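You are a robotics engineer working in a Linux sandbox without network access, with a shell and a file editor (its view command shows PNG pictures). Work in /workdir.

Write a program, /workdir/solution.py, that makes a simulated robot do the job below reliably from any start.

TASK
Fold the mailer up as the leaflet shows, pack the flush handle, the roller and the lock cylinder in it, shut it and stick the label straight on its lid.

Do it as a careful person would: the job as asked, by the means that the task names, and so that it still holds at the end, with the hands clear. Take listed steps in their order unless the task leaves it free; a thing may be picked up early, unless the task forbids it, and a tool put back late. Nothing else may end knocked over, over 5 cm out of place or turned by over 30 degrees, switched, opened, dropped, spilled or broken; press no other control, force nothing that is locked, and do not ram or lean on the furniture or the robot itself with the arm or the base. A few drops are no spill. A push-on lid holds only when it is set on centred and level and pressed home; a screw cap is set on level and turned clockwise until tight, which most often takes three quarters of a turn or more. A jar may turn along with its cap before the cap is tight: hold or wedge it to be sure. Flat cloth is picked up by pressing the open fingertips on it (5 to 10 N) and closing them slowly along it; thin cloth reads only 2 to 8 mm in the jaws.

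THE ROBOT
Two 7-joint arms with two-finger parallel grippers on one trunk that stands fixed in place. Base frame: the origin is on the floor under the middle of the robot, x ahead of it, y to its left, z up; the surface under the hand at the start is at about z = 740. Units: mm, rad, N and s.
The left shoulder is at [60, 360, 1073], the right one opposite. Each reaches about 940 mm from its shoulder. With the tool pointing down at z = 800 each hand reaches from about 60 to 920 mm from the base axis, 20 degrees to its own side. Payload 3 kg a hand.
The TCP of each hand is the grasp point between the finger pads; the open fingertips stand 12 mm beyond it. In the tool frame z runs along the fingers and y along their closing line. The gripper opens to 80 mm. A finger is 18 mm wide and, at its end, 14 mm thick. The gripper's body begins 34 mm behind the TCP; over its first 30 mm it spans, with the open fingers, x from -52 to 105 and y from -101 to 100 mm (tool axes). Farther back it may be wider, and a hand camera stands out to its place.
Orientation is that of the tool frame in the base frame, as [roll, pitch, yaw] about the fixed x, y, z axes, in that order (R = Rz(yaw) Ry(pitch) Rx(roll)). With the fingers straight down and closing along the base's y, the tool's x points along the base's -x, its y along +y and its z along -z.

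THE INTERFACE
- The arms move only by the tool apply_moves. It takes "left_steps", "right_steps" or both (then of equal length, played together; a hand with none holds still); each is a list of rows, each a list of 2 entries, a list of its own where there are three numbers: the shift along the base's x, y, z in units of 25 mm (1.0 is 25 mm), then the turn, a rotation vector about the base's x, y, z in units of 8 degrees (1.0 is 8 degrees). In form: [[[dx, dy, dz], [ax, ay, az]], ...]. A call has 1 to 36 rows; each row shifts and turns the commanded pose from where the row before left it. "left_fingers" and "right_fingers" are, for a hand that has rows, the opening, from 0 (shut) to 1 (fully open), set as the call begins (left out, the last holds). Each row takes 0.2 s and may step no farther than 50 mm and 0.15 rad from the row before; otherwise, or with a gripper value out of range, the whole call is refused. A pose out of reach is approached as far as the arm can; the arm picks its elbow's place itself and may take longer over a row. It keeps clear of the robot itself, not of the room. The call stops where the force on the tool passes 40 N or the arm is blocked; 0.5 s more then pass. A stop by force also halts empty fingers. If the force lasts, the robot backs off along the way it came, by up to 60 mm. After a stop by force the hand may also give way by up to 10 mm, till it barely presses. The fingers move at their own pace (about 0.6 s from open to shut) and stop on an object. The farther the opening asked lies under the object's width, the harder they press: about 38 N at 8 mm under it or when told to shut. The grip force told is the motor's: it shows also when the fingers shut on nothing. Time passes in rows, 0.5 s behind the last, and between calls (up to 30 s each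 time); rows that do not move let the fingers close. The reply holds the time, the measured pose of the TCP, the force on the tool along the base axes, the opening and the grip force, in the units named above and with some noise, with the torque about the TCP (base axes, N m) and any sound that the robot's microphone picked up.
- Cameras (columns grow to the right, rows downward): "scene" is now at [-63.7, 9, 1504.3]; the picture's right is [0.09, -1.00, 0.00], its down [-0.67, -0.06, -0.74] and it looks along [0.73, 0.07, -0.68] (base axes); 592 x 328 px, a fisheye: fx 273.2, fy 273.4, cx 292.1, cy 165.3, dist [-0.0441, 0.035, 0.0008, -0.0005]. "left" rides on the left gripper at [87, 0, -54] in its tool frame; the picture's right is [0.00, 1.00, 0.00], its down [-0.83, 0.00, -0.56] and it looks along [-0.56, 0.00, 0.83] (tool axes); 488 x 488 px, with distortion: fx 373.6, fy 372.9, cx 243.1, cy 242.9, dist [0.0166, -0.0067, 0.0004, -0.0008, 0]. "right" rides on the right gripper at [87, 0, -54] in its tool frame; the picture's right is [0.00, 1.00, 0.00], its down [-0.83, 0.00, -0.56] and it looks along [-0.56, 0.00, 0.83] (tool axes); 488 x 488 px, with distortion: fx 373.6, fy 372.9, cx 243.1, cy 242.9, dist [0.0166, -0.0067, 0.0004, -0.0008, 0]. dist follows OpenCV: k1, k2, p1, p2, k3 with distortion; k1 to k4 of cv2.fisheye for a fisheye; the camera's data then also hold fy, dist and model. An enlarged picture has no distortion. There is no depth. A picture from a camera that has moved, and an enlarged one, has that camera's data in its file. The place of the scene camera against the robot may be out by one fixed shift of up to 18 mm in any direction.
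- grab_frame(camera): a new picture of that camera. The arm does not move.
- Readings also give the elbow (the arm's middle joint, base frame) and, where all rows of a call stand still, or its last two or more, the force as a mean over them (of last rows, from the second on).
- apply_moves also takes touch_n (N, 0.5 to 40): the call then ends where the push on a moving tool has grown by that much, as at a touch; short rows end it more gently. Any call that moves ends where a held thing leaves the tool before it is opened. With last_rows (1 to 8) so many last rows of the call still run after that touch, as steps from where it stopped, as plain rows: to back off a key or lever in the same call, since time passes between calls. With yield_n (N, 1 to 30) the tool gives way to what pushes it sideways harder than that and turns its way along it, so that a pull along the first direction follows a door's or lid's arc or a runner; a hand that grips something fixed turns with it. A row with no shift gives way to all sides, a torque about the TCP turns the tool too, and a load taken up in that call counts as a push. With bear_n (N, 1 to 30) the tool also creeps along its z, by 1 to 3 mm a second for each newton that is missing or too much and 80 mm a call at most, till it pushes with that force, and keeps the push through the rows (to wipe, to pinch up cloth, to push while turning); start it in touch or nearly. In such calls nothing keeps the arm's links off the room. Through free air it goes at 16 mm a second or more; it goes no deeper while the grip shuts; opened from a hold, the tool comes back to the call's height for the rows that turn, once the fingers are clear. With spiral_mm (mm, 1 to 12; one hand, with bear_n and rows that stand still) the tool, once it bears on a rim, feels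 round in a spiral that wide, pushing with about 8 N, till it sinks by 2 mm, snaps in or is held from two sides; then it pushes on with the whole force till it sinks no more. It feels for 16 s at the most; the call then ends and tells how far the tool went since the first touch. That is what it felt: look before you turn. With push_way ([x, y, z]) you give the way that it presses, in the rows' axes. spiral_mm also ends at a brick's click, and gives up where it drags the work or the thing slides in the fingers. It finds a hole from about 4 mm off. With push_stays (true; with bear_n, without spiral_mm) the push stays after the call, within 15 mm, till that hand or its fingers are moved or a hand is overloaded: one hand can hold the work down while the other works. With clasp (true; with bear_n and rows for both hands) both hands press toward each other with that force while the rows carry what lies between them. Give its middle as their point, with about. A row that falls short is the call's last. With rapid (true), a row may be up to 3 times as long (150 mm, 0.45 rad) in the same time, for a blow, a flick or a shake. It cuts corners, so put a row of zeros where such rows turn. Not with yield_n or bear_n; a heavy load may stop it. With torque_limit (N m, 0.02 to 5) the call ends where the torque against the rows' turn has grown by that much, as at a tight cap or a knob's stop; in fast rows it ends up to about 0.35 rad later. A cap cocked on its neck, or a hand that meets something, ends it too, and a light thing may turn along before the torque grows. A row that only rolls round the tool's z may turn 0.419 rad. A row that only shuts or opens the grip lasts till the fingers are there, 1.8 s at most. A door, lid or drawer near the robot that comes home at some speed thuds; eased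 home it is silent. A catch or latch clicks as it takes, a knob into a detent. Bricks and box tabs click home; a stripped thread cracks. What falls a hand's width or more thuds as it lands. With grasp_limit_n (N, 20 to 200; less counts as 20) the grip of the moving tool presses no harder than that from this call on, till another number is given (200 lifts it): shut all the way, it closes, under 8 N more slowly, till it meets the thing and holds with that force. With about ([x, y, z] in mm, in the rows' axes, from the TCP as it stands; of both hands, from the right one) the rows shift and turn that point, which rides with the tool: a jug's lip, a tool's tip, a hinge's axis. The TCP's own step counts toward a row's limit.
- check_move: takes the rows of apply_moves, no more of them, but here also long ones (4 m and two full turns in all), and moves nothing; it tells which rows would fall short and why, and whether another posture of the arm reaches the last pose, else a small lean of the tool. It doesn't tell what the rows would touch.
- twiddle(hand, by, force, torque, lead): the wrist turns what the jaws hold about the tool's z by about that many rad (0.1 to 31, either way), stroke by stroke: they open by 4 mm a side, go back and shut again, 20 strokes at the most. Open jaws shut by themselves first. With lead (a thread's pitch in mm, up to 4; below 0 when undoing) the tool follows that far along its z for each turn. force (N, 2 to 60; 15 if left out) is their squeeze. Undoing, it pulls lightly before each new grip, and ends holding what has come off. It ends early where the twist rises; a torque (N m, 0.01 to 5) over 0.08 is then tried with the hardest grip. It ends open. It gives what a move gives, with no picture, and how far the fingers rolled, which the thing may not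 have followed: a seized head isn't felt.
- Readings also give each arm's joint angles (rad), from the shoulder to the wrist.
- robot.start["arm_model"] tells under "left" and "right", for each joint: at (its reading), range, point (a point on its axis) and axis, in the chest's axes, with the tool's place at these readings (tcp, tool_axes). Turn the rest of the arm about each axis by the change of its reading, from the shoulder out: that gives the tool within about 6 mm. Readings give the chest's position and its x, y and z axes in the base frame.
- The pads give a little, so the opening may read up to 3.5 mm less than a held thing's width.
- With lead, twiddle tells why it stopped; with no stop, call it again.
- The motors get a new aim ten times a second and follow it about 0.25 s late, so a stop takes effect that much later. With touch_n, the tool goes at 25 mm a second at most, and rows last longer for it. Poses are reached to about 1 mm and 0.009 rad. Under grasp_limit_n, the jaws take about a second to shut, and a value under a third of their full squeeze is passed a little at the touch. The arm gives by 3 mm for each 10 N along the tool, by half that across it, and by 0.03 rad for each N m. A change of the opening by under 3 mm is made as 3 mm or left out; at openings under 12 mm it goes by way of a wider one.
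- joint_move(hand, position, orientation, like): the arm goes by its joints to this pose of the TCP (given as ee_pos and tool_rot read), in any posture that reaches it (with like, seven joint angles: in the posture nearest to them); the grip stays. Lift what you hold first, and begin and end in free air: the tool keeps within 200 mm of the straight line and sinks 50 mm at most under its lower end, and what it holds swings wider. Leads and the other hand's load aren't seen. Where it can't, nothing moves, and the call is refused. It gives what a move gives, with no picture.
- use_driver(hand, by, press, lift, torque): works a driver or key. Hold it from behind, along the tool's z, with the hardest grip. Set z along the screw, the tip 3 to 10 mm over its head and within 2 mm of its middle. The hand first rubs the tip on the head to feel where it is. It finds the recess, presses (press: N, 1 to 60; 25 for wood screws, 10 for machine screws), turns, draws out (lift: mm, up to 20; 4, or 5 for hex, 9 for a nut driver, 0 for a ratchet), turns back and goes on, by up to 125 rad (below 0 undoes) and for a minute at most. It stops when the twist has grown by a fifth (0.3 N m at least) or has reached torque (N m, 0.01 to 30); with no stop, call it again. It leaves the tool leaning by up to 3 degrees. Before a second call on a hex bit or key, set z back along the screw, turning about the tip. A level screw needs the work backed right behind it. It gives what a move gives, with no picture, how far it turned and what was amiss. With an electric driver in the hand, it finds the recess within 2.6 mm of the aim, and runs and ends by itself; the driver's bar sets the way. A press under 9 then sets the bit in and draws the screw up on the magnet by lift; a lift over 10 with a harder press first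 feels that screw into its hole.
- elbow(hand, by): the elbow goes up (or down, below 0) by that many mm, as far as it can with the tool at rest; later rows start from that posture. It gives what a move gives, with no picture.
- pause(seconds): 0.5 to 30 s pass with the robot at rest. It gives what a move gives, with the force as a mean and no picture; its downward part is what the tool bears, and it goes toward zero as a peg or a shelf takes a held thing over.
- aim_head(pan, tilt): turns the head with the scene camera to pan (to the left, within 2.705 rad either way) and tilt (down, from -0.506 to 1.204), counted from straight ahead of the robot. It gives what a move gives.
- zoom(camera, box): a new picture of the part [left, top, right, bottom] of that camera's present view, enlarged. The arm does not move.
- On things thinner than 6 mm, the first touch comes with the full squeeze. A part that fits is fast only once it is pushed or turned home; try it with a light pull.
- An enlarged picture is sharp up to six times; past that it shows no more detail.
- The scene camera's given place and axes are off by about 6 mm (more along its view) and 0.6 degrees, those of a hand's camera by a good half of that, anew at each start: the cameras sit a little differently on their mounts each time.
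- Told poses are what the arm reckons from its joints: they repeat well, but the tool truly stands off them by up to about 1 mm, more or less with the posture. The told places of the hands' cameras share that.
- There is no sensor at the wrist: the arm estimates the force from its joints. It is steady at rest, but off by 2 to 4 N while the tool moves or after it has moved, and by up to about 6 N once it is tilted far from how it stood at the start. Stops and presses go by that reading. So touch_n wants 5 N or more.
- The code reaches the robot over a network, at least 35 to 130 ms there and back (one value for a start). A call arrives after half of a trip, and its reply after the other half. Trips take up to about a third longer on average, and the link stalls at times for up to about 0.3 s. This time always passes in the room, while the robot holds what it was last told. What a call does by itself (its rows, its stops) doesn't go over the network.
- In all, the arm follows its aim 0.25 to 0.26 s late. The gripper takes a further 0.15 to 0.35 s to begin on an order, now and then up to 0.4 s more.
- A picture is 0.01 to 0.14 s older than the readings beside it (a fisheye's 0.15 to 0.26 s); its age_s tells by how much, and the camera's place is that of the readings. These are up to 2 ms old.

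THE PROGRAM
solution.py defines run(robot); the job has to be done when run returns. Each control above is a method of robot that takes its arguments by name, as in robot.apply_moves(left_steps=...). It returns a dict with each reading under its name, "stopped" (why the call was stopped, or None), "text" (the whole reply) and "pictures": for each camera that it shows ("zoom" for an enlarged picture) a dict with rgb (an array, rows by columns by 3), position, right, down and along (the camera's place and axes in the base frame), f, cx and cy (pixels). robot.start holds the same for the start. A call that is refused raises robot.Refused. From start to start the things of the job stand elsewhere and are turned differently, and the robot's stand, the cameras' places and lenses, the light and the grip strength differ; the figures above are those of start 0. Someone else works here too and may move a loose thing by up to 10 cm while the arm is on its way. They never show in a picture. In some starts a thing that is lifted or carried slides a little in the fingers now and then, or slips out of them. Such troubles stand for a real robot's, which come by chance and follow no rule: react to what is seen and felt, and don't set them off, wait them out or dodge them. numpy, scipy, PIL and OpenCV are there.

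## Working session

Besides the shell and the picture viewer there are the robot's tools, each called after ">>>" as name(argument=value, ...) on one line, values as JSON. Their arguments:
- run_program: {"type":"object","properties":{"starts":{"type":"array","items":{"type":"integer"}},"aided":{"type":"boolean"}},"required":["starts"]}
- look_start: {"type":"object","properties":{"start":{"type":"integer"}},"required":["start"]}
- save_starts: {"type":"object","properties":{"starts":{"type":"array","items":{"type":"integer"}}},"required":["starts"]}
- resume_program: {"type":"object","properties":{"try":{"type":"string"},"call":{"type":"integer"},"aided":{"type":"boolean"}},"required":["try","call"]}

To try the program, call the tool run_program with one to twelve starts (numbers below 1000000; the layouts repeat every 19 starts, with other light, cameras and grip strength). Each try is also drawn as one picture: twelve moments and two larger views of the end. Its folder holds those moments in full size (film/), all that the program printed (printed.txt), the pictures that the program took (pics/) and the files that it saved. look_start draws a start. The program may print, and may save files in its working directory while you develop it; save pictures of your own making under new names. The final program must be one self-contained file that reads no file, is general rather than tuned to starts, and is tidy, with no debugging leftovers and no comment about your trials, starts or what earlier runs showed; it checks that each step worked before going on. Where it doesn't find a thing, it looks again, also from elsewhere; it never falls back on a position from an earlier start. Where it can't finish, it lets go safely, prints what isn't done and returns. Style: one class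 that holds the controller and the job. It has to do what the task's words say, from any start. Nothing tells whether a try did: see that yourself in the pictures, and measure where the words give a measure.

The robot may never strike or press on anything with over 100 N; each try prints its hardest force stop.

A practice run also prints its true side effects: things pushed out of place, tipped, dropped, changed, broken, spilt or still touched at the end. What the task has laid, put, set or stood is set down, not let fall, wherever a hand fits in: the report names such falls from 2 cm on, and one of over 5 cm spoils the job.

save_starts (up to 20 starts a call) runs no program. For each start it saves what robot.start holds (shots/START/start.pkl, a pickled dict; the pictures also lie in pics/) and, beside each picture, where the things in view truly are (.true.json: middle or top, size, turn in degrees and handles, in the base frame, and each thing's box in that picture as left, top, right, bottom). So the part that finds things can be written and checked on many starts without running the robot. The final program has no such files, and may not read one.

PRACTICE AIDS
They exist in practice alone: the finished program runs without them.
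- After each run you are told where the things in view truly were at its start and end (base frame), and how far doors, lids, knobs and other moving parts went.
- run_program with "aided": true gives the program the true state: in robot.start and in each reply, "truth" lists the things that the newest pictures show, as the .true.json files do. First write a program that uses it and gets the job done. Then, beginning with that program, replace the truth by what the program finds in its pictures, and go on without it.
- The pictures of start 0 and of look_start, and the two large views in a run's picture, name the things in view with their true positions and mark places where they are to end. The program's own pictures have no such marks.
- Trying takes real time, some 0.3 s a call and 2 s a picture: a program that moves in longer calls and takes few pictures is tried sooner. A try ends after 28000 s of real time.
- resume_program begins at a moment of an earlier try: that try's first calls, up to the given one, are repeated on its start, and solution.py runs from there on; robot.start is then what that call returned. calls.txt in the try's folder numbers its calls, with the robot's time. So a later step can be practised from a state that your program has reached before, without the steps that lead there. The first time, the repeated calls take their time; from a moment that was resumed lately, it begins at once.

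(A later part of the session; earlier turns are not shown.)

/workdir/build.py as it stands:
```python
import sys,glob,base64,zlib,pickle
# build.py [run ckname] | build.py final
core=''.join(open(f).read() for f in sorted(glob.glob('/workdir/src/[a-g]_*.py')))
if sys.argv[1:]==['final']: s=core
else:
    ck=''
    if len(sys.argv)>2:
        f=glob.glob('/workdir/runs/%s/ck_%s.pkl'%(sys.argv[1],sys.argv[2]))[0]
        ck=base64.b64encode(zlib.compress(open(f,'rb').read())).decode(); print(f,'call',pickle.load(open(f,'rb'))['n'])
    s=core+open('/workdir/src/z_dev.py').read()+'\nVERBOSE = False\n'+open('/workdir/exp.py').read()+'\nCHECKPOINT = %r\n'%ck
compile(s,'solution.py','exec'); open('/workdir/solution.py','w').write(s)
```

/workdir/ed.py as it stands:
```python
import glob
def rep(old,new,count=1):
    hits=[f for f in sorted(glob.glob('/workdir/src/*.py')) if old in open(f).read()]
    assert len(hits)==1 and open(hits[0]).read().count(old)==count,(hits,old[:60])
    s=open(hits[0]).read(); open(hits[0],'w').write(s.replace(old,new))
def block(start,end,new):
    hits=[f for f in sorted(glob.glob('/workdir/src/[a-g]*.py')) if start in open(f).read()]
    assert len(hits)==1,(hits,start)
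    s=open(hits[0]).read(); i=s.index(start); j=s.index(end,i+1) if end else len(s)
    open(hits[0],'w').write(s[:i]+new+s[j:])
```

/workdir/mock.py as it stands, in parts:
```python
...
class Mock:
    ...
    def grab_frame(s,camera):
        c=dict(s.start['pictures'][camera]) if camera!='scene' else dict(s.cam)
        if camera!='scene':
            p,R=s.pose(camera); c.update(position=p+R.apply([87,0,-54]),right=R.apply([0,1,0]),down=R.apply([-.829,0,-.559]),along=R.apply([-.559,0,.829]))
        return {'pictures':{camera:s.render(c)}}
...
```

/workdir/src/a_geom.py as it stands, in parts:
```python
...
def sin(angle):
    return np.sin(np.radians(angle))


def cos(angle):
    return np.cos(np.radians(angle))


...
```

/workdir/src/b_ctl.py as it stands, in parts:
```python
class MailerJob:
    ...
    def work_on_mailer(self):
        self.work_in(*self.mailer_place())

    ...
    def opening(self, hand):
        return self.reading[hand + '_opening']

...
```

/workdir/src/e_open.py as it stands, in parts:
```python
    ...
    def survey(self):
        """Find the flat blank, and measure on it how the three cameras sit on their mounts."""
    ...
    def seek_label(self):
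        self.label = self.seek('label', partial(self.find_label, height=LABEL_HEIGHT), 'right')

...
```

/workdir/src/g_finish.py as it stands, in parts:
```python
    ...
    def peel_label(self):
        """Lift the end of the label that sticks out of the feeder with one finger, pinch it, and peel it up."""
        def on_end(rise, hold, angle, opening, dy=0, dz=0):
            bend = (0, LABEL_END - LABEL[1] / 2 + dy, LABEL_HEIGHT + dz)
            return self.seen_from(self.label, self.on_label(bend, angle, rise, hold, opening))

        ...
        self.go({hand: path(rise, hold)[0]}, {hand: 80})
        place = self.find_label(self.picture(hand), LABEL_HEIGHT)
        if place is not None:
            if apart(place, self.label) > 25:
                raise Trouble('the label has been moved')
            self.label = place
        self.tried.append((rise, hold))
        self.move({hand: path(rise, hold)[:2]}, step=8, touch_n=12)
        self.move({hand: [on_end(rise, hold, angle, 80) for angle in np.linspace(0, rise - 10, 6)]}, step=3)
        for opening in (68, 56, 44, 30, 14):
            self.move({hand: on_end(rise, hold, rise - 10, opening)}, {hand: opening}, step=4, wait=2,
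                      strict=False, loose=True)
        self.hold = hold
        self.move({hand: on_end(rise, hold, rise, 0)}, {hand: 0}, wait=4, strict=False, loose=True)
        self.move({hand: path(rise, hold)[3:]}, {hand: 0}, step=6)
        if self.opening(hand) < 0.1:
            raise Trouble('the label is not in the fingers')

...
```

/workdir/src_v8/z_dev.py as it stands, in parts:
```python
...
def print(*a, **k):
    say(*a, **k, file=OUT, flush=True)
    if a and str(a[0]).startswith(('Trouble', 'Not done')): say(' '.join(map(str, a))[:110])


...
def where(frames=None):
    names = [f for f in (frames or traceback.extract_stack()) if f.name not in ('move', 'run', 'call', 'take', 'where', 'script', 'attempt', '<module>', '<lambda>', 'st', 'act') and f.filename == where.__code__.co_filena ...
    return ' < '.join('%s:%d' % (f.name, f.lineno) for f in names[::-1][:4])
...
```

```bash
cd /workdir && for s in 3838 3822; do echo == $s; grep -E "label|L |STOP" runs/113_start$s/log.txt | cut -c1-150 | tail -14; done; python3 - <<'E'
import glob,cv2,numpy as np
fs=sorted(glob.glob('/workdir/runs/113_start3838/pics/*right.png'))[-12:]
ims=[cv2.resize(cv2.imread(f)[150:,60:430],None,fx=0.85,fy=0.85) for f in fs]
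while len(ims)<12: ims.append(ims[0]*0)
cv2.imwrite('/workdir/v.png',np.vstack([np.hstack(ims[i:i+4]) for i in (0,4,8)]))
E
```

```text
== 3838
  [24] suit right 0.55 True [ 334. -432.  848.] suit:2118 < peel_label:1893
  [26] label 75.0 [ 358.6 -409.   263.7] ([359.0, -407.0, 815.0], -96.0, 0, 'rel 16') mine -6.3
    L [  0.1 -46.9  69.6] ([359.0, -407.0, 815.0], 0, [814.0, 816.0]) [2.8, -0.7, -0.5] 79.9
    L [  0.2 -44.4  74.5] ([359.0, -407.0, 815.0], 0, [814.0, 816.0]) [2.7, 0.7, -1.8] 79.9
    L [ -0.3 -44.3  77.1] ([359.0, -407.0, 815.0], 0, [815.0, 816.0]) [3.0, 2.0, -1.5] 79.9
    L [ -0.1 -44.   80.1] ([359.0, -407.0, 817.0], 0, [815.0, 819.0]) [-0.7, 1.0, 0.5] 79.9
    L [  0.1 -42.7  84. ] ([360.0, -407.0, 820.0], 0, [815.0, 824.0]) [2.4, -0.2, -2.1] 79.9
    L [ -0.  -41.5  85.7] ([360.0, -407.0, 821.0], 0, [815.0, 827.0]) [2.3, 0.6, 0.5] 79.9
    L [  0.  -40.6  89. ] ([361.0, -407.0, 822.0], 0, [815.0, 830.0]) [2.9, 0.4, -0.9] 79.9
    L [  0.3 -38.9  91.5] ([361.0, -407.0, 824.0], 0, [815.0, 832.0]) [2.8, -0.5, 1.4] 79.9
    L [  0.2 -37.3  94. ] ([362.0, -407.0, 825.0], 0, [815.0, 835.0]) [1.3, -0.5, 0.3] 79.9
    L [  0.2 -34.6  96.5] ([363.0, -407.0, 826.0], 0, [815.0, 837.0]) [1.9, 1.7, 0.2] 79.9
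    L [ -0.  -32.4  97.7] ([364.0, -407.0, 827.0], 0, [815.0, 839.0]) [2.6, 0.1, -0.1] 79.9
    L [  0.  -29.4  99.5] ([366.0, -408.0, 828.0], 0, [815.0, 841.0]) [2.9, 1.3, -0.2] 79.9
== 3822
  [22] label 75.0 [ 354.9 -404.5  274.1] ([354.0, -407.0, 815.0], -86.0, 0, 'rel 141') mine 4.1
  [25] label 75.0 [ 355.2 -407.5  274.1] ([354.0, -407.0, 815.0], -86.0, 0, 'rel 141') mine 4.1
    L [  0.1 -46.6  70.1] ([354.0, -407.0, 815.0], 0, [814.0, 816.0]) [-2.5, 0.2, 0.9] 80.0
    L [ -0.3 -45.4  75.1] ([354.0, -407.0, 816.0], 0, [815.0, 817.0]) [-5.3, -0.2, 2.3] 80.0
    L [ -0.1 -44.7  78. ] ([354.0, -407.0, 818.0], 0, [815.0, 822.0]) [-3.4, -0.1, 0.7] 80.0
    L [ -0.1 -44.5  81. ] ([354.0, -407.0, 819.0], 0, [815.0, 824.0]) [-1.6, -0.8, 0.1] 80.0
    L [  0.2 -43.2  84.2] ([355.0, -407.0, 821.0], 0, [815.0, 827.0]) [-2.9, 0.0, -0.2] 80.0
    L [  0.1 -42.   87. ] ([355.0, -407.0, 822.0], 0, [815.0, 830.0]) [-1.3, -1.1, 0.1] 79.8
    L [  0.3 -40.8  89.3] ([356.0, -407.0, 823.0], 0, [815.0, 832.0]) [-4.5, -1.9, 1.9] 80.0
    L [ -0.6 -39.4  91.8] ([357.0, -407.0, 825.0], 0, [815.0, 834.0]) [-1.8, -0.7, 1.7] 80.0
    L [ -0.3 -37.1  94.3] ([358.0, -407.0, 826.0], 0, [815.0, 837.0]) [-0.8, -0.8, 0.9] 80.0
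    L [  0.1 -34.7  97.4] ([359.0, -407.0, 827.0], 0, [815.0, 839.0]) [-2.1, -0.7, -0.3] 80.0
    L [ -0.5 -32.5  99. ] ([360.0, -407.0, 828.0], 0, [815.0, 841.0]) [-3.0, -2.3, 1.5] 80.0
    L [ -0.1 -29.7 100.3] ([361.0, -407.0, 829.0], 0, [815.0, 842.0]) [-0.9, -1.4, 1.4] 80.0
```

View /workdir/v.png

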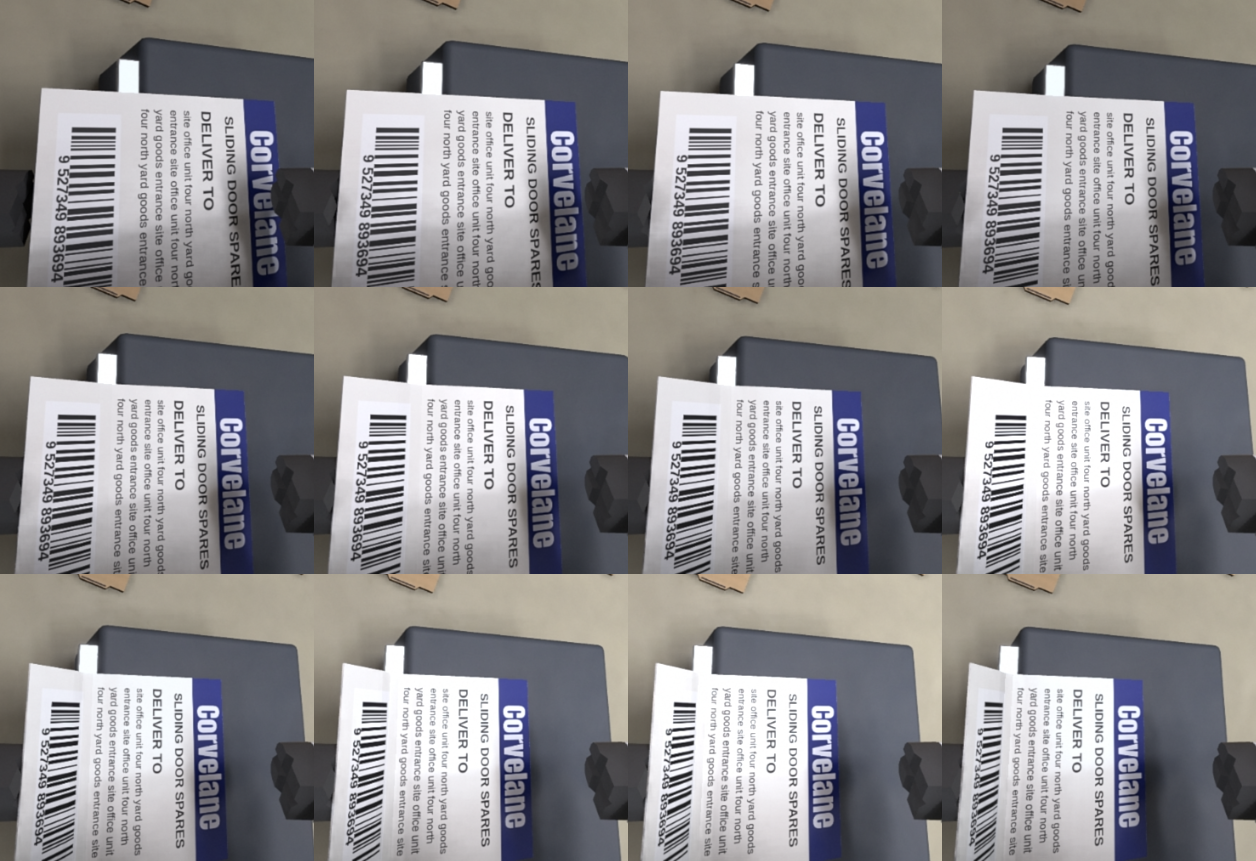

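```bash
cd /workdir && cat > p3.py <<'E'
from ed import *
rep('''        self.move({hand: [on_end(rise, hold, angle, 80) for angle in np.linspace(0, rise - 10, 6)]}, step=3)
''','''        for angle in np.linspace(0, rise - 10, 9):
            out = angle / 18  # a widening arc, so that the label is not pushed edge on
            self.move({hand: on_end(rise, hold, angle, 80, -out * cos(angle), out * sin(angle))},
                      step=3, touch_n=10, strict=False)
''')
E
python3 p3.py; cat > exp.py <<'E'
RISES = (68,)
HOLDS = HOLDS[:5]
def script(j):
    j.survey(); j.seek_label()
    j.state.update(x=441., y=-27., yaw=-90.); j.work_on_mailer()
    j.unmoved = lambda: True
    mv = j.move
    def move(*a, **k):
        ok = mv(*a, **k)
        if 'peel_label' in where()[:12] and (len(a) > 1 and a[1]['right'] in (68, 14, 0) or not ok):
            j.robot.grab_frame(camera='right'); t = j.robot.fresh.get('label')
            print('    L', t and (t['centre'], t['tilt'], t['foot_top_z']), j.reading['right_force'], j.opening('right'))
        return ok
    j.move = move
    try:
        j.peel_label(); print('hold', j.hold)
    except Trouble as t: print('Trouble', t)
E
python3 build.py
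```

```text
(no output)
```

>>> run_program(starts=[3838,3822,3857,3860,3876,3879], aided=true)

```text
start 3838: the program ran to its end; ended at 64 s after 47 calls; force stops 0; side effects: sp label is still touched; picture: runs/114_start3838/film.png
truly, at the start (base frame, mm): mailer middle [426.0, -71.0, 741.0], turned -112.0 degrees; flush handle middle [552.0, 188.0, 748.0], turned 176.0 degrees; mailer inside top [429.0, -72.0, 743.0], turned -112.0 degrees; roller middle [304.0, 232.0, 748.0], turned -121.0 degrees; lock cylinder middle [402.0, 248.0, 747.0], turned -85.0 degrees; label middle [359.0, -407.0, 815.0], turned -96.0 degrees; mailer left inner wall middle [500.0, 118.0, 741.0], turned to 0.0 degrees (shut 90.0, open 0.0); mailer left wall top middle [488.0, 88.0, 741.0], turned to 0.0 degrees (shut 90.0, open 0.0); mailer left outer wall middle [476.0, 57.0, 741.0], turned to 0.0 degrees (shut 90.0, open 0.0); mailer left back ear middle [552.0, 19.0, 741.0], turned to 0.0 degrees (shut 90.0, open 0.0); mailer left front ear middle [394.0, 81.0, 741.0], turned to -0.0 degrees (shut 90.0, open 0.0); mailer tuck flap middle [659.0, -163.0, 741.0], turned to -0.0 degrees (shut 90.0, open 0.0); mailer right lid wing middle [541.0, -244.0, 741.0], turned to 0.0 degrees (shut 90.0, open 0.0); mailer lid middle [584.0, -134.0, 741.0], turned to -0.0 degrees (shut 90.0, open 0.0); mailer left lid wing middle [628.0, -24.0, 741.0], turned to 0.0 degrees (shut 90.0, open 0.0); leaflet middle [804.0, 3.0, 873.0], turned -88.0 degrees
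truly, at the end (base frame, mm): mailer middle [426.0, -71.0, 741.0], turned -112.0 degrees; flush handle middle [552.0, 188.0, 748.0], turned 176.0 degrees; mailer inside top [429.0, -72.0, 743.0], turned -112.0 degrees; roller middle [304.0, 232.0, 748.0], turned -121.0 degrees; lock cylinder middle [402.0, 248.0, 747.0], turned -85.0 degrees; label middle [380.0, -410.0, 891.0], turned -96.0 degrees; label feeder middle [397.0, -411.0, 777.0], turned -96.0 degrees; mailer right inner wall middle [351.0, -260.0, 741.0], turned to 0.0 degrees (shut 90.0, open 0.0); mailer right wall top middle [363.0, -230.0, 741.0], turned to 0.0 degrees (shut 90.0, open 0.0); folded blue work t-shirt middle [458.0, 580.0, 769.0], turned -89.0 degrees; mailer right back ear middle [457.0, -223.0, 741.0], turned to 0.0 degrees (shut 90.0, open 0.0); mailer right outer wall middle [375.0, -199.0, 741.0], turned to 0.0 degrees (shut 90.0, open 0.0); louvre slat middle [371.0, -645.0, 764.0], turned -90.0 degrees; louvre slat middle [341.0, -645.0, 764.0], turned -90.0 degrees; louvre slat middle [401.0, -645.0, 764.0], turned -90.0 degrees; louvre slat middle [311.0, -645.0, 764.0], turned -90.0 degrees
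truly, parts that move: mailer left inner wall turns from 90 (shut) to 0 (open) degrees: 0 at the start, 0 to 0 on the way, 0 at the end; mailer left wall top turns from 90 (shut) to 0 (open) degrees: 0 at the start, 0 to 0 on the way, 0 at the end; mailer left outer wall turns from 90 (shut) to 0 (open) degrees: 0 at the start, 0 to 0 on the way, 0 at the end; mailer left back ear turns from 90 (shut) to 0 (open) degrees: 0 at the start, 0 to 0 on the way, 0 at the end; mailer left front ear turns from 90 (shut) to 0 (open) degrees: -0 at the start, -0 to -0 on the way, -0 at the end; mailer tuck flap turns from 90 (shut) to 0 (open) degrees: -0 at the start, -0 to -0 on the way, -0 at the end; mailer right lid wing turns from 90 (shut) to 0 (open) degrees: 0 at the start, 0 to 0 on the way, 0 at the end; mailer lid turns from 90 (shut) to 0 (open) degrees: -0 at the start, -0 to -0 on the way, -0 at the end

start 3822: the program ran to its end; ended at 59 s after 46 calls; force stops 0; side effects: sp label is still touched; picture: runs/114_start3822/film.png
truly, at the start (base frame, mm): mailer middle [476.0, -72.0, 741.0], turned 133.0 degrees; flush handle middle [442.0, 304.0, 748.0], turned -145.0 degrees; mailer inside top [473.0, -75.0, 743.0], turned 133.0 degrees; roller middle [336.0, 264.0, 748.0], turned 96.0 degrees; lock cylinder middle [551.0, 307.0, 747.0], turned -66.0 degrees; label middle [354.0, -407.0, 815.0], turned -86.0 degrees; mailer right front ear middle [450.0, 81.0, 741.0], turned to -0.0 degrees (shut 90.0, open 0.0); mailer left wall top middle [592.0, -198.0, 741.0], turned to 0.0 degrees (shut 90.0, open 0.0); mailer left inner wall middle [614.0, -221.0, 741.0], turned to 0.0 degrees (shut 90.0, open 0.0); mailer left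 outer wall middle [570.0, -174.0, 741.0], turned to -0.0 degrees (shut 90.0, open 0.0); mailer right wall top middle [360.0, 53.0, 741.0], turned to 0.0 degrees (shut 90.0, open 0.0); mailer front wall middle [539.0, -14.0, 741.0], turned to 0.0 degrees (shut 90.0, open 0.0); mailer right inner wall middle [338.0, 77.0, 741.0], turned to 0.0 degrees (shut 90.0, open 0.0); mailer right outer wall middle [382.0, 29.0, 741.0], turned to -0.0 degrees (shut 90.0, open 0.0); mailer left front ear middle [626.0, -110.0, 741.0], turned to -0.0 degrees (shut 90.0, open 0.0); mailer left back ear middle [502.0, -225.0, 741.0], turned to 0.0 degrees (shut 90.0, open 0.0)
truly, at the end (base frame, mm): mailer middle [476.0, -72.0, 741.0], turned 133.0 degrees; flush handle middle [442.0, 304.0, 748.0], turned -145.0 degrees; mailer inside top [473.0, -75.0, 743.0], turned 133.0 degrees; roller middle [336.0, 264.0, 748.0], turned 96.0 degrees; lock cylinder middle [551.0, 307.0, 747.0], turned -66.0 degrees; label middle [375.0, -406.0, 892.0], turned -86.0 degrees; label feeder middle [392.0, -405.0, 777.0], turned -86.0 degrees; mailer left lid wing middle [431.0, -276.0, 741.0], turned to 0.0 degrees (shut 90.0, open 0.0); mailer tuck flap middle [291.0, -243.0, 741.0], turned to -0.0 degrees (shut 90.0, open 0.0); folded blue work t-shirt middle [508.0, 580.0, 769.0], turned -89.0 degrees; mailer lid middle [351.0, -188.0, 741.0], turned to -0.0 degrees (shut 90.0, open 0.0); louvre slat middle [361.0, -645.0, 764.0], turned -90.0 degrees; folded blue work t-shirt middle [503.0, 582.0, 749.0], turned -91.0 degrees; louvre slat middle [331.0, -645.0, 764.0], turned -90.0 degrees; louvre slat middle [391.0, -645.0, 764.0], turned -90.0 degrees; mailer left back ear middle [502.0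, -225.0, 741.0], turned to 0.0 degrees (shut 90.0, open 0.0)
truly, parts that move: mailer right front ear turns from 90 (shut) to 0 (open) degrees: -0 at the start, -0 to -0 on the way, -0 at the end; mailer left wall top turns from 90 (shut) to 0 (open) degrees: 0 at the start, 0 to 0 on the way, 0 at the end; mailer left inner wall turns from 90 (shut) to 0 (open) degrees: 0 at the start, 0 to 0 on the way, 0 at the end; mailer left outer wall turns from 90 (shut) to 0 (open) degrees: -0 at the start, -0 to -0 on the way, -0 at the end; mailer right wall top turns from 90 (shut) to 0 (open) degrees: 0 at the start, 0 to 0 on the way, 0 at the end; mailer front wall turns from 90 (shut) to 0 (open) degrees: 0 at the start, 0 to 0 on the way, 0 at the end; mailer right inner wall turns from 90 (shut) to 0 (open) degrees: 0 at the start, 0 to 0 on the way, 0 at the end; mailer right outer wall turns from 90 (shut) to 0 (open) degrees: -0 at the start, -0 to -0 on the way, -0 at the end

start 3857: the program ran to its end; ended at 67 s after 47 calls; force stops 0; side effects: sp label is still touched; picture: runs/114_start3857/film.png
truly, at the start (base frame, mm): mailer middle [426.0, -71.0, 741.0], turned -112.0 degrees; flush handle middle [552.0, 188.0, 748.0], turned 176.0 degrees; mailer inside top [429.0, -72.0, 743.0], turned -112.0 degrees; roller middle [304.0, 232.0, 748.0], turned -121.0 degrees; lock cylinder middle [402.0, 249.0, 747.0], turned -85.0 degrees; label middle [359.0, -407.0, 815.0], turned -96.0 degrees; mailer right lid wing middle [541.0, -244.0, 741.0], turned to 0.0 degrees (shut 90.0, open 0.0); mailer lid middle [584.0, -133.0, 741.0], turned to -0.0 degrees (shut 90.0, open 0.0); mailer tuck flap middle [659.0, -163.0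, 741.0], turned to -0.0 degrees (shut 90.0, open 0.0); mailer back wall middle [506.0, -102.0, 741.0], turned to -0.0 degrees (shut 90.0, open 0.0); mailer right back ear middle [457.0, -223.0, 741.0], turned to 0.0 degrees (shut 90.0, open 0.0); mailer left lid wing middle [628.0, -23.0, 741.0], turned to 0.0 degrees (shut 90.0, open 0.0); mailer left inner wall middle [500.0, 118.0, 741.0], turned to 0.0 degrees (shut 90.0, open 0.0); mailer right outer wall middle [375.0, -199.0, 741.0], turned to 0.0 degrees (shut 90.0, open 0.0); mailer left back ear middle [552.0, 19.0, 741.0], turned to 0.0 degrees (shut 90.0, open 0.0); leaflet middle [804.0, 4.0, 873.0], turned -88.0 degrees
truly, at the end (base frame, mm): mailer middle [426.0, -71.0, 741.0], turned -112.0 degrees; flush handle middle [552.0, 188.0, 748.0], turned 176.0 degrees; mailer inside top [429.0, -72.0, 743.0], turned -112.0 degrees; roller middle [304.0, 232.0, 748.0], turned -121.0 degrees; lock cylinder middle [402.0, 249.0, 747.0], turned -85.0 degrees; label middle [377.0, -408.0, 897.0], turned -96.0 degrees; label feeder middle [397.0, -411.0, 777.0], turned -96.0 degrees; mailer right inner wall middle [351.0, -260.0, 741.0], turned to 0.0 degrees (shut 90.0, open 0.0); mailer right wall top middle [363.0, -230.0, 741.0], turned to 0.0 degrees (shut 90.0, open 0.0); folded blue work t-shirt middle [458.0, 580.0, 769.0], turned -89.0 degrees; mailer right back ear middle [457.0, -223.0, 741.0], turned to 0.0 degrees (shut 90.0, open 0.0); mailer right outer wall middle [375.0, -199.0, 741.0], turned to 0.0 degrees (shut 90.0, open 0.0); louvre slat middle [371.0, -645.0, 764.0], turned -90.0 degrees; louvre slat middle [341.0, -645.0, 764.0], turned -90.0 degrees; louvre slat middle [401.0, -645.0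, 764.0], turned -90.0 degrees; folded blue work t-shirt middle [453.0, 582.0, 749.0], turned -91.0 degrees
truly, parts that move: mailer right lid wing turns from 90 (shut) to 0 (open) degrees: 0 at the start, 0 to 0 on the way, 0 at the end; mailer lid turns from 90 (shut) to 0 (open) degrees: -0 at the start, -0 to -0 on the way, -0 at the end; mailer tuck flap turns from 90 (shut) to 0 (open) degrees: -0 at the start, -0 to -0 on the way, -0 at the end; mailer back wall turns from 90 (shut) to 0 (open) degrees: -0 at the start, -0 to -0 on the way, -0 at the end; mailer right back ear turns from 90 (shut) to 0 (open) degrees: 0 at the start, 0 to 0 on the way, 0 at the end; mailer left lid wing turns from 90 (shut) to 0 (open) degrees: 0 at the start, 0 to 0 on the way, 0 at the end; mailer left inner wall turns from 90 (shut) to 0 (open) degrees: 0 at the start, 0 to 0 on the way, 0 at the end; mailer right outer wall turns from 90 (shut) to 0 (open) degrees: 0 at the start, 0 to 0 on the way, 0 at the end

start 3860: the program ran to its end; ended at 62 s after 46 calls; force stops 0; side effects: sp label is still touched; picture: runs/114_start3860/film.png
truly, at the start (base frame, mm): mailer middle [476.0, -72.0, 741.0], turned 133.0 degrees; flush handle middle [442.0, 304.0, 748.0], turned -145.0 degrees; mailer inside top [473.0, -75.0, 743.0], turned 133.0 degrees; roller middle [336.0, 264.0, 748.0], turned 96.0 degrees; lock cylinder middle [551.0, 307.0, 747.0], turned -66.0 degrees; label middle [354.0, -407.0, 815.0], turned -86.0 degrees; mailer left wall top middle [592.0, -198.0, 741.0], turned to 0.0 degrees (shut 90.0, open 0.0); mailer left outer wall middle [570.0, -174.0, 741.0], turned to -0.0 degrees (shut 90.0, open 0.0); mailer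 left back ear middle [502.0, -225.0, 741.0], turned to 0.0 degrees (shut 90.0, open 0.0); mailer left inner wall middle [614.0, -221.0, 741.0], turned to 0.0 degrees (shut 90.0, open 0.0); mailer left front ear middle [626.0, -110.0, 741.0], turned to -0.0 degrees (shut 90.0, open 0.0); mailer left lid wing middle [431.0, -276.0, 741.0], turned to 0.0 degrees (shut 90.0, open 0.0); mailer back wall middle [413.0, -131.0, 741.0], turned to -0.0 degrees (shut 90.0, open 0.0); mailer front wall middle [539.0, -14.0, 741.0], turned to 0.0 degrees (shut 90.0, open 0.0); mailer lid middle [351.0, -188.0, 741.0], turned to -0.0 degrees (shut 90.0, open 0.0); label feeder middle [392.0, -405.0, 777.0], turned -86.0 degrees
truly, at the end (base frame, mm): mailer middle [476.0, -72.0, 741.0], turned 133.0 degrees; flush handle middle [442.0, 304.0, 748.0], turned -145.0 degrees; mailer inside top [473.0, -75.0, 743.0], turned 133.0 degrees; roller middle [336.0, 264.0, 748.0], turned 96.0 degrees; lock cylinder middle [551.0, 307.0, 747.0], turned -66.0 degrees; label middle [376.0, -405.0, 891.0], turned -86.0 degrees; label feeder middle [392.0, -405.0, 777.0], turned -86.0 degrees; mailer left lid wing middle [431.0, -276.0, 741.0], turned to 0.0 degrees (shut 90.0, open 0.0); mailer tuck flap middle [291.0, -243.0, 741.0], turned to -0.0 degrees (shut 90.0, open 0.0); folded blue work t-shirt middle [508.0, 580.0, 769.0], turned -89.0 degrees; mailer lid middle [351.0, -188.0, 741.0], turned to -0.0 degrees (shut 90.0, open 0.0); louvre slat middle [361.0, -645.0, 764.0], turned -90.0 degrees; folded blue work t-shirt middle [503.0, 582.0, 749.0], turned -91.0 degrees; louvre slat middle [391.0, -645.0, 764.0], turned -90.0 degrees; louvre slat middle [331.0, -645.0, 764.0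], turned -90.0 degrees; mailer left back ear middle [502.0, -225.0, 741.0], turned to 0.0 degrees (shut 90.0, open 0.0)
truly, parts that move: mailer left wall top turns from 90 (shut) to 0 (open) degrees: 0 at the start, 0 to 0 on the way, 0 at the end; mailer left outer wall turns from 90 (shut) to 0 (open) degrees: -0 at the start, -0 to -0 on the way, -0 at the end; mailer left back ear turns from 90 (shut) to 0 (open) degrees: 0 at the start, 0 to 0 on the way, 0 at the end; mailer left inner wall turns from 90 (shut) to 0 (open) degrees: 0 at the start, 0 to 0 on the way, 0 at the end; mailer left front ear turns from 90 (shut) to 0 (open) degrees: -0 at the start, -0 to -0 on the way, -0 at the end; mailer left lid wing turns from 90 (shut) to 0 (open) degrees: 0 at the start, 0 to 0 on the way, 0 at the end; mailer back wall turns from 90 (shut) to 0 (open) degrees: -0 at the start, -0 to -0 on the way, -0 at the end; mailer front wall turns from 90 (shut) to 0 (open) degrees: 0 at the start, 0 to 0 on the way, 0 at the end

start 3876: the program ran to its end; ended at 68 s after 47 calls; force stops 0; side effects: sp label is still touched; picture: runs/114_start3876/film.png
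truly, at the start (base frame, mm): mailer middle [426.0, -71.0, 741.0], turned -112.0 degrees; flush handle middle [552.0, 188.0, 748.0], turned 176.0 degrees; mailer inside top [429.0, -72.0, 743.0], turned -112.0 degrees; roller middle [304.0, 232.0, 748.0], turned -121.0 degrees; lock cylinder middle [402.0, 249.0, 747.0], turned -85.0 degrees; label middle [359.0, -407.0, 815.0], turned -96.0 degrees; mailer left inner wall middle [500.0, 118.0, 741.0], turned to 0.0 degrees (shut 90.0, open 0.0); mailer left wall top middle [488.0, 88.0, 741.0], turned to 0.0 degrees (shut 90.0, open 0.0); mailer left outer wall middle [476.0, 58.0, 741.0], turned to 0.0 degrees (shut 90.0, open 0.0); mailer left front ear middle [394.0, 81.0, 741.0], turned to -0.0 degrees (shut 90.0, open 0.0); mailer left back ear middle [552.0, 19.0, 741.0], turned to 0.0 degrees (shut 90.0, open 0.0); mailer right lid wing middle [541.0, -244.0, 741.0], turned to 0.0 degrees (shut 90.0, open 0.0); mailer left lid wing middle [628.0, -23.0, 741.0], turned to 0.0 degrees (shut 90.0, open 0.0); mailer tuck flap middle [659.0, -163.0, 741.0], turned to -0.0 degrees (shut 90.0, open 0.0); mailer lid middle [584.0, -133.0, 741.0], turned to -0.0 degrees (shut 90.0, open 0.0); mailer front wall middle [346.0, -39.0, 741.0], turned to 0.0 degrees (shut 90.0, open 0.0)
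truly, at the end (base frame, mm): mailer middle [426.0, -71.0, 741.0], turned -112.0 degrees; flush handle middle [552.0, 188.0, 748.0], turned 176.0 degrees; mailer inside top [429.0, -72.0, 743.0], turned -112.0 degrees; roller middle [304.0, 232.0, 748.0], turned -121.0 degrees; lock cylinder middle [402.0, 249.0, 747.0], turned -85.0 degrees; label middle [379.0, -409.0, 891.0], turned -96.0 degrees; label feeder middle [397.0, -411.0, 777.0], turned -96.0 degrees; mailer right inner wall middle [351.0, -260.0, 741.0], turned to 0.0 degrees (shut 90.0, open 0.0); mailer right wall top middle [363.0, -230.0, 741.0], turned to 0.0 degrees (shut 90.0, open 0.0); folded blue work t-shirt middle [458.0, 580.0, 769.0], turned -89.0 degrees; mailer right back ear middle [457.0, -223.0, 741.0], turned to 0.0 degrees (shut 90.0, open 0.0); mailer right outer wall middle [375.0, -199.0, 741.0], turned to 0.0 degrees (shut 90.0, open 0.0); louvre slat middle [371.0, -645.0, 764.0], turned -90.0 degrees; louvre slat middle [341.0, -645.0, 764.0], turned -90.0 degrees; louvre slat middle [401.0, -645.0, 764.0], turned -90.0 degrees; folded blue work t-shirt middle [453.0, 582.0, 749.0], turned -91.0 degrees
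truly, parts that move: mailer left inner wall turns from 90 (shut) to 0 (open) degrees: 0 at the start, 0 to 0 on the way, 0 at the end; mailer left wall top turns from 90 (shut) to 0 (open) degrees: 0 at the start, 0 to 0 on the way, 0 at the end; mailer left outer wall turns from 90 (shut) to 0 (open) degrees: 0 at the start, 0 to 0 on the way, 0 at the end; mailer left front ear turns from 90 (shut) to 0 (open) degrees: -0 at the start, -0 to -0 on the way, -0 at the end; mailer left back ear turns from 90 (shut) to 0 (open) degrees: 0 at the start, 0 to 0 on the way, 0 at the end; mailer right lid wing turns from 90 (shut) to 0 (open) degrees: 0 at the start, 0 to 0 on the way, 0 at the end; mailer left lid wing turns from 90 (shut) to 0 (open) degrees: 0 at the start, 0 to 0 on the way, 0 at the end; mailer tuck flap turns from 90 (shut) to 0 (open) degrees: -0 at the start, -0 to -0 on the way, -0 at the end

start 3879: the program ran to its end; ended at 60 s after 46 calls; force stops 0; side effects: sp label is still touched; picture: runs/114_start3879/film.png
truly, at the start (base frame, mm): mailer middle [476.0, -72.0, 741.0], turned 133.0 degrees; flush handle middle [442.0, 304.0, 748.0], turned -145.0 degrees; mailer inside top [473.0, -75.0, 743.0], turned 133.0 degrees; roller middle [336.0, 264.0, 748.0], turned 96.0 degrees; lock cylinder middle [551.0, 307.0, 747.0], turned -66.0 degrees; label middle [354.0, -407.0, 815.0], turned -86.0 degrees; mailer left back ear middle [502.0, -225.0, 741.0], turned to 0.0 degrees (shut 90.0, open 0.0); mailer left outer wall middle [570.0, -174.0, 741.0], turned to -0.0 degrees (shut 90.0, open 0.0); mailer left lid wing middle [431.0, -276.0, 741.0], turned to 0.0 degrees (shut 90.0, open 0.0); mailer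 back wall middle [413.0, -131.0, 741.0], turned to -0.0 degrees (shut 90.0, open 0.0); mailer left wall top middle [592.0, -198.0, 741.0], turned to 0.0 degrees (shut 90.0, open 0.0); mailer left inner wall middle [614.0, -221.0, 741.0], turned to 0.0 degrees (shut 90.0, open 0.0); mailer lid middle [351.0, -188.0, 741.0], turned to -0.0 degrees (shut 90.0, open 0.0); mailer right front ear middle [450.0, 81.0, 741.0], turned to -0.0 degrees (shut 90.0, open 0.0); label feeder middle [392.0, -405.0, 777.0], turned -86.0 degrees; mailer left front ear middle [626.0, -110.0, 741.0], turned to -0.0 degrees (shut 90.0, open 0.0)
truly, at the end (base frame, mm): mailer middle [476.0, -72.0, 741.0], turned 133.0 degrees; flush handle middle [442.0, 304.0, 748.0], turned -145.0 degrees; mailer inside top [473.0, -75.0, 743.0], turned 133.0 degrees; roller middle [336.0, 264.0, 748.0], turned 96.0 degrees; lock cylinder middle [551.0, 307.0, 747.0], turned -66.0 degrees; label middle [375.0, -405.0, 892.0], turned -86.0 degrees; label feeder middle [392.0, -405.0, 777.0], turned -86.0 degrees; mailer left lid wing middle [431.0, -276.0, 741.0], turned to 0.0 degrees (shut 90.0, open 0.0); mailer tuck flap middle [291.0, -243.0, 741.0], turned to -0.0 degrees (shut 90.0, open 0.0); folded blue work t-shirt middle [508.0, 580.0, 769.0], turned -89.0 degrees; mailer lid middle [351.0, -188.0, 741.0], turned to -0.0 degrees (shut 90.0, open 0.0); louvre slat middle [361.0, -645.0, 764.0], turned -90.0 degrees; folded blue work t-shirt middle [503.0, 582.0, 749.0], turned -91.0 degrees; louvre slat middle [331.0, -645.0, 764.0], turned -90.0 degrees; louvre slat middle [391.0, -645.0, 764.0], turned -90.0 degrees; mailer left back ear middle [502.0, -225.0, 741.0], turned to 0.0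 degrees (shut 90.0, open 0.0)
truly, parts that move: mailer left back ear turns from 90 (shut) to 0 (open) degrees: 0 at the start, 0 to 0 on the way, 0 at the end; mailer left outer wall turns from 90 (shut) to 0 (open) degrees: -0 at the start, -0 to -0 on the way, -0 at the end; mailer left lid wing turns from 90 (shut) to 0 (open) degrees: 0 at the start, 0 to 0 on the way, 0 at the end; mailer back wall turns from 90 (shut) to 0 (open) degrees: -0 at the start, -0 to -0 on the way, -0 at the end; mailer left wall top turns from 90 (shut) to 0 (open) degrees: 0 at the start, 0 to 0 on the way, 0 at the end; mailer left inner wall turns from 90 (shut) to 0 (open) degrees: 0 at the start, 0 to 0 on the way, 0 at the end; mailer lid turns from 90 (shut) to 0 (open) degrees: -0 at the start, -0 to -0 on the way, -0 at the end; mailer right front ear turns from 90 (shut) to 0 (open) degrees: -0 at the start, -0 to -0 on the way, -0 at the end
```

```bash
cd /workdir && for s in 3838 3822 3857 3860 3876 3879; do echo == $s; grep -E "label|L |STOP" runs/114_start$s/log.txt | cut -c1-120 | tail -5; done
```

```text
== 3838
  [26] label 75.0 [ 358.9 -409.8  263.7] ([359.0, -407.0, 815.0], -96.0, 0, 'rel 16') mine -6.3
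    L ([366.0, -408.0, 828.0], 0, [815.0, 841.0]) [2.7, -0.4, -1.0] 68.0
    L ([366.0, -408.0, 828.0], 0, [815.0, 841.0]) [2.9, 0.0, -0.6] 13.9
    L ([368.0, -408.0, 829.0], 0, [815.0, 844.0]) [3.1, -0.1, -1.1] 0.3
    L ([380.0, -410.0, 891.0], 71, [848.0, 933.0]) [2.5, 1.2, -1.1] 0.3
== 3822
  [25] label 75.0 [ 354.8 -407.3  274.1] ([354.0, -407.0, 815.0], -86.0, 0, 'rel 141') mine 4.1
    L ([361.0, -407.0, 829.0], 0, [815.0, 842.0]) [-0.5, 1.5, 2.4] 68.1
    L ([361.0, -407.0, 829.0], 0, [815.0, 842.0]) [-2.4, -2.2, 1.4] 14.0
    L ([363.0, -407.0, 829.0], 1, [815.0, 844.0]) [-3.1, -0.1, 1.2] 0.5
    L ([375.0, -406.0, 891.0], 71, [849.0, 934.0]) [-0.1, 0.0, 1.0] 0.5
== 3857
  [26] label 75.0 [ 359.7 -406.7  263.8] ([359.0, -407.0, 815.0], -96.0, 0, 'rel 16') mine -6.2
    L ([366.0, -407.0, 828.0], 0, [815.0, 842.0]) [-0.6, -2.3, 3.2] 68.0
    L ([367.0, -408.0, 832.0], 20, [815.0, 848.0]) [0.8, -2.0, 3.2] 14.1
    L ([366.0, -407.0, 832.0], 11, [815.0, 849.0]) [-1.0, -1.9, 2.2] 0.4
    L ([377.0, -408.0, 897.0], 71, [855.0, 939.0]) [-0.3, -2.0, 0.0] 0.4
== 3860
  [25] label 75.0 [ 355.4 -407.6  274.1] ([354.0, -407.0, 815.0], -86.0, 0, 'rel 141') mine 4.1
    L ([362.0, -407.0, 829.0], 0, [815.0, 842.0]) [2.6, 0.4, 3.5] 68.0
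    L ([361.0, -407.0, 829.0], 0, [815.0, 842.0]) [2.3, -0.2, 2.6] 14.0
    L ([363.0, -406.0, 830.0], 1, [815.0, 844.0]) [-2.5, -0.8, 3.7] 0.4
    L ([376.0, -405.0, 891.0], 71, [849.0, 934.0]) [0.8, 0.9, 1.8] 0.4
== 3876
  [26] label 75.0 [ 359.5 -407.5  263.8] ([359.0, -407.0, 815.0], -96.0, 0, 'rel 16') mine -6.2
    L ([366.0, -407.0, 828.0], 0, [815.0, 842.0]) [1.4, 0.2, 1.2] 67.9
    L ([366.0, -407.0, 828.0], 0, [815.0, 841.0]) [0.7, -0.8, -0.5] 13.9
    L ([369.0, -408.0, 830.0], 1, [815.0, 844.0]) [0.1, -0.3, 1.1] 0.5
    L ([379.0, -409.0, 891.0], 71, [849.0, 934.0]) [0.2, -0.3, 1.1] 0.5
== 3879
  [25] label 75.0 [ 354.  -406.7  274.5] ([354.0, -407.0, 815.0], -86.0, 0, 'rel 141') mine 4.5
    L ([361.0, -407.0, 828.0], 0, [815.0, 842.0]) [0.6, 1.0, -2.2] 68.0
    L ([361.0, -407.0, 828.0], 0, [815.0, 842.0]) [0.7, 0.8, -2.6] 13.9
    L ([363.0, -407.0, 829.0], 0, [815.0, 844.0]) [-2.7, 0.9, -1.6] 0.3
    L ([375.0, -405.0, 892.0], 71, [849.0, 934.0]) [-1.3, 1.1, -3.7] 0.3
```

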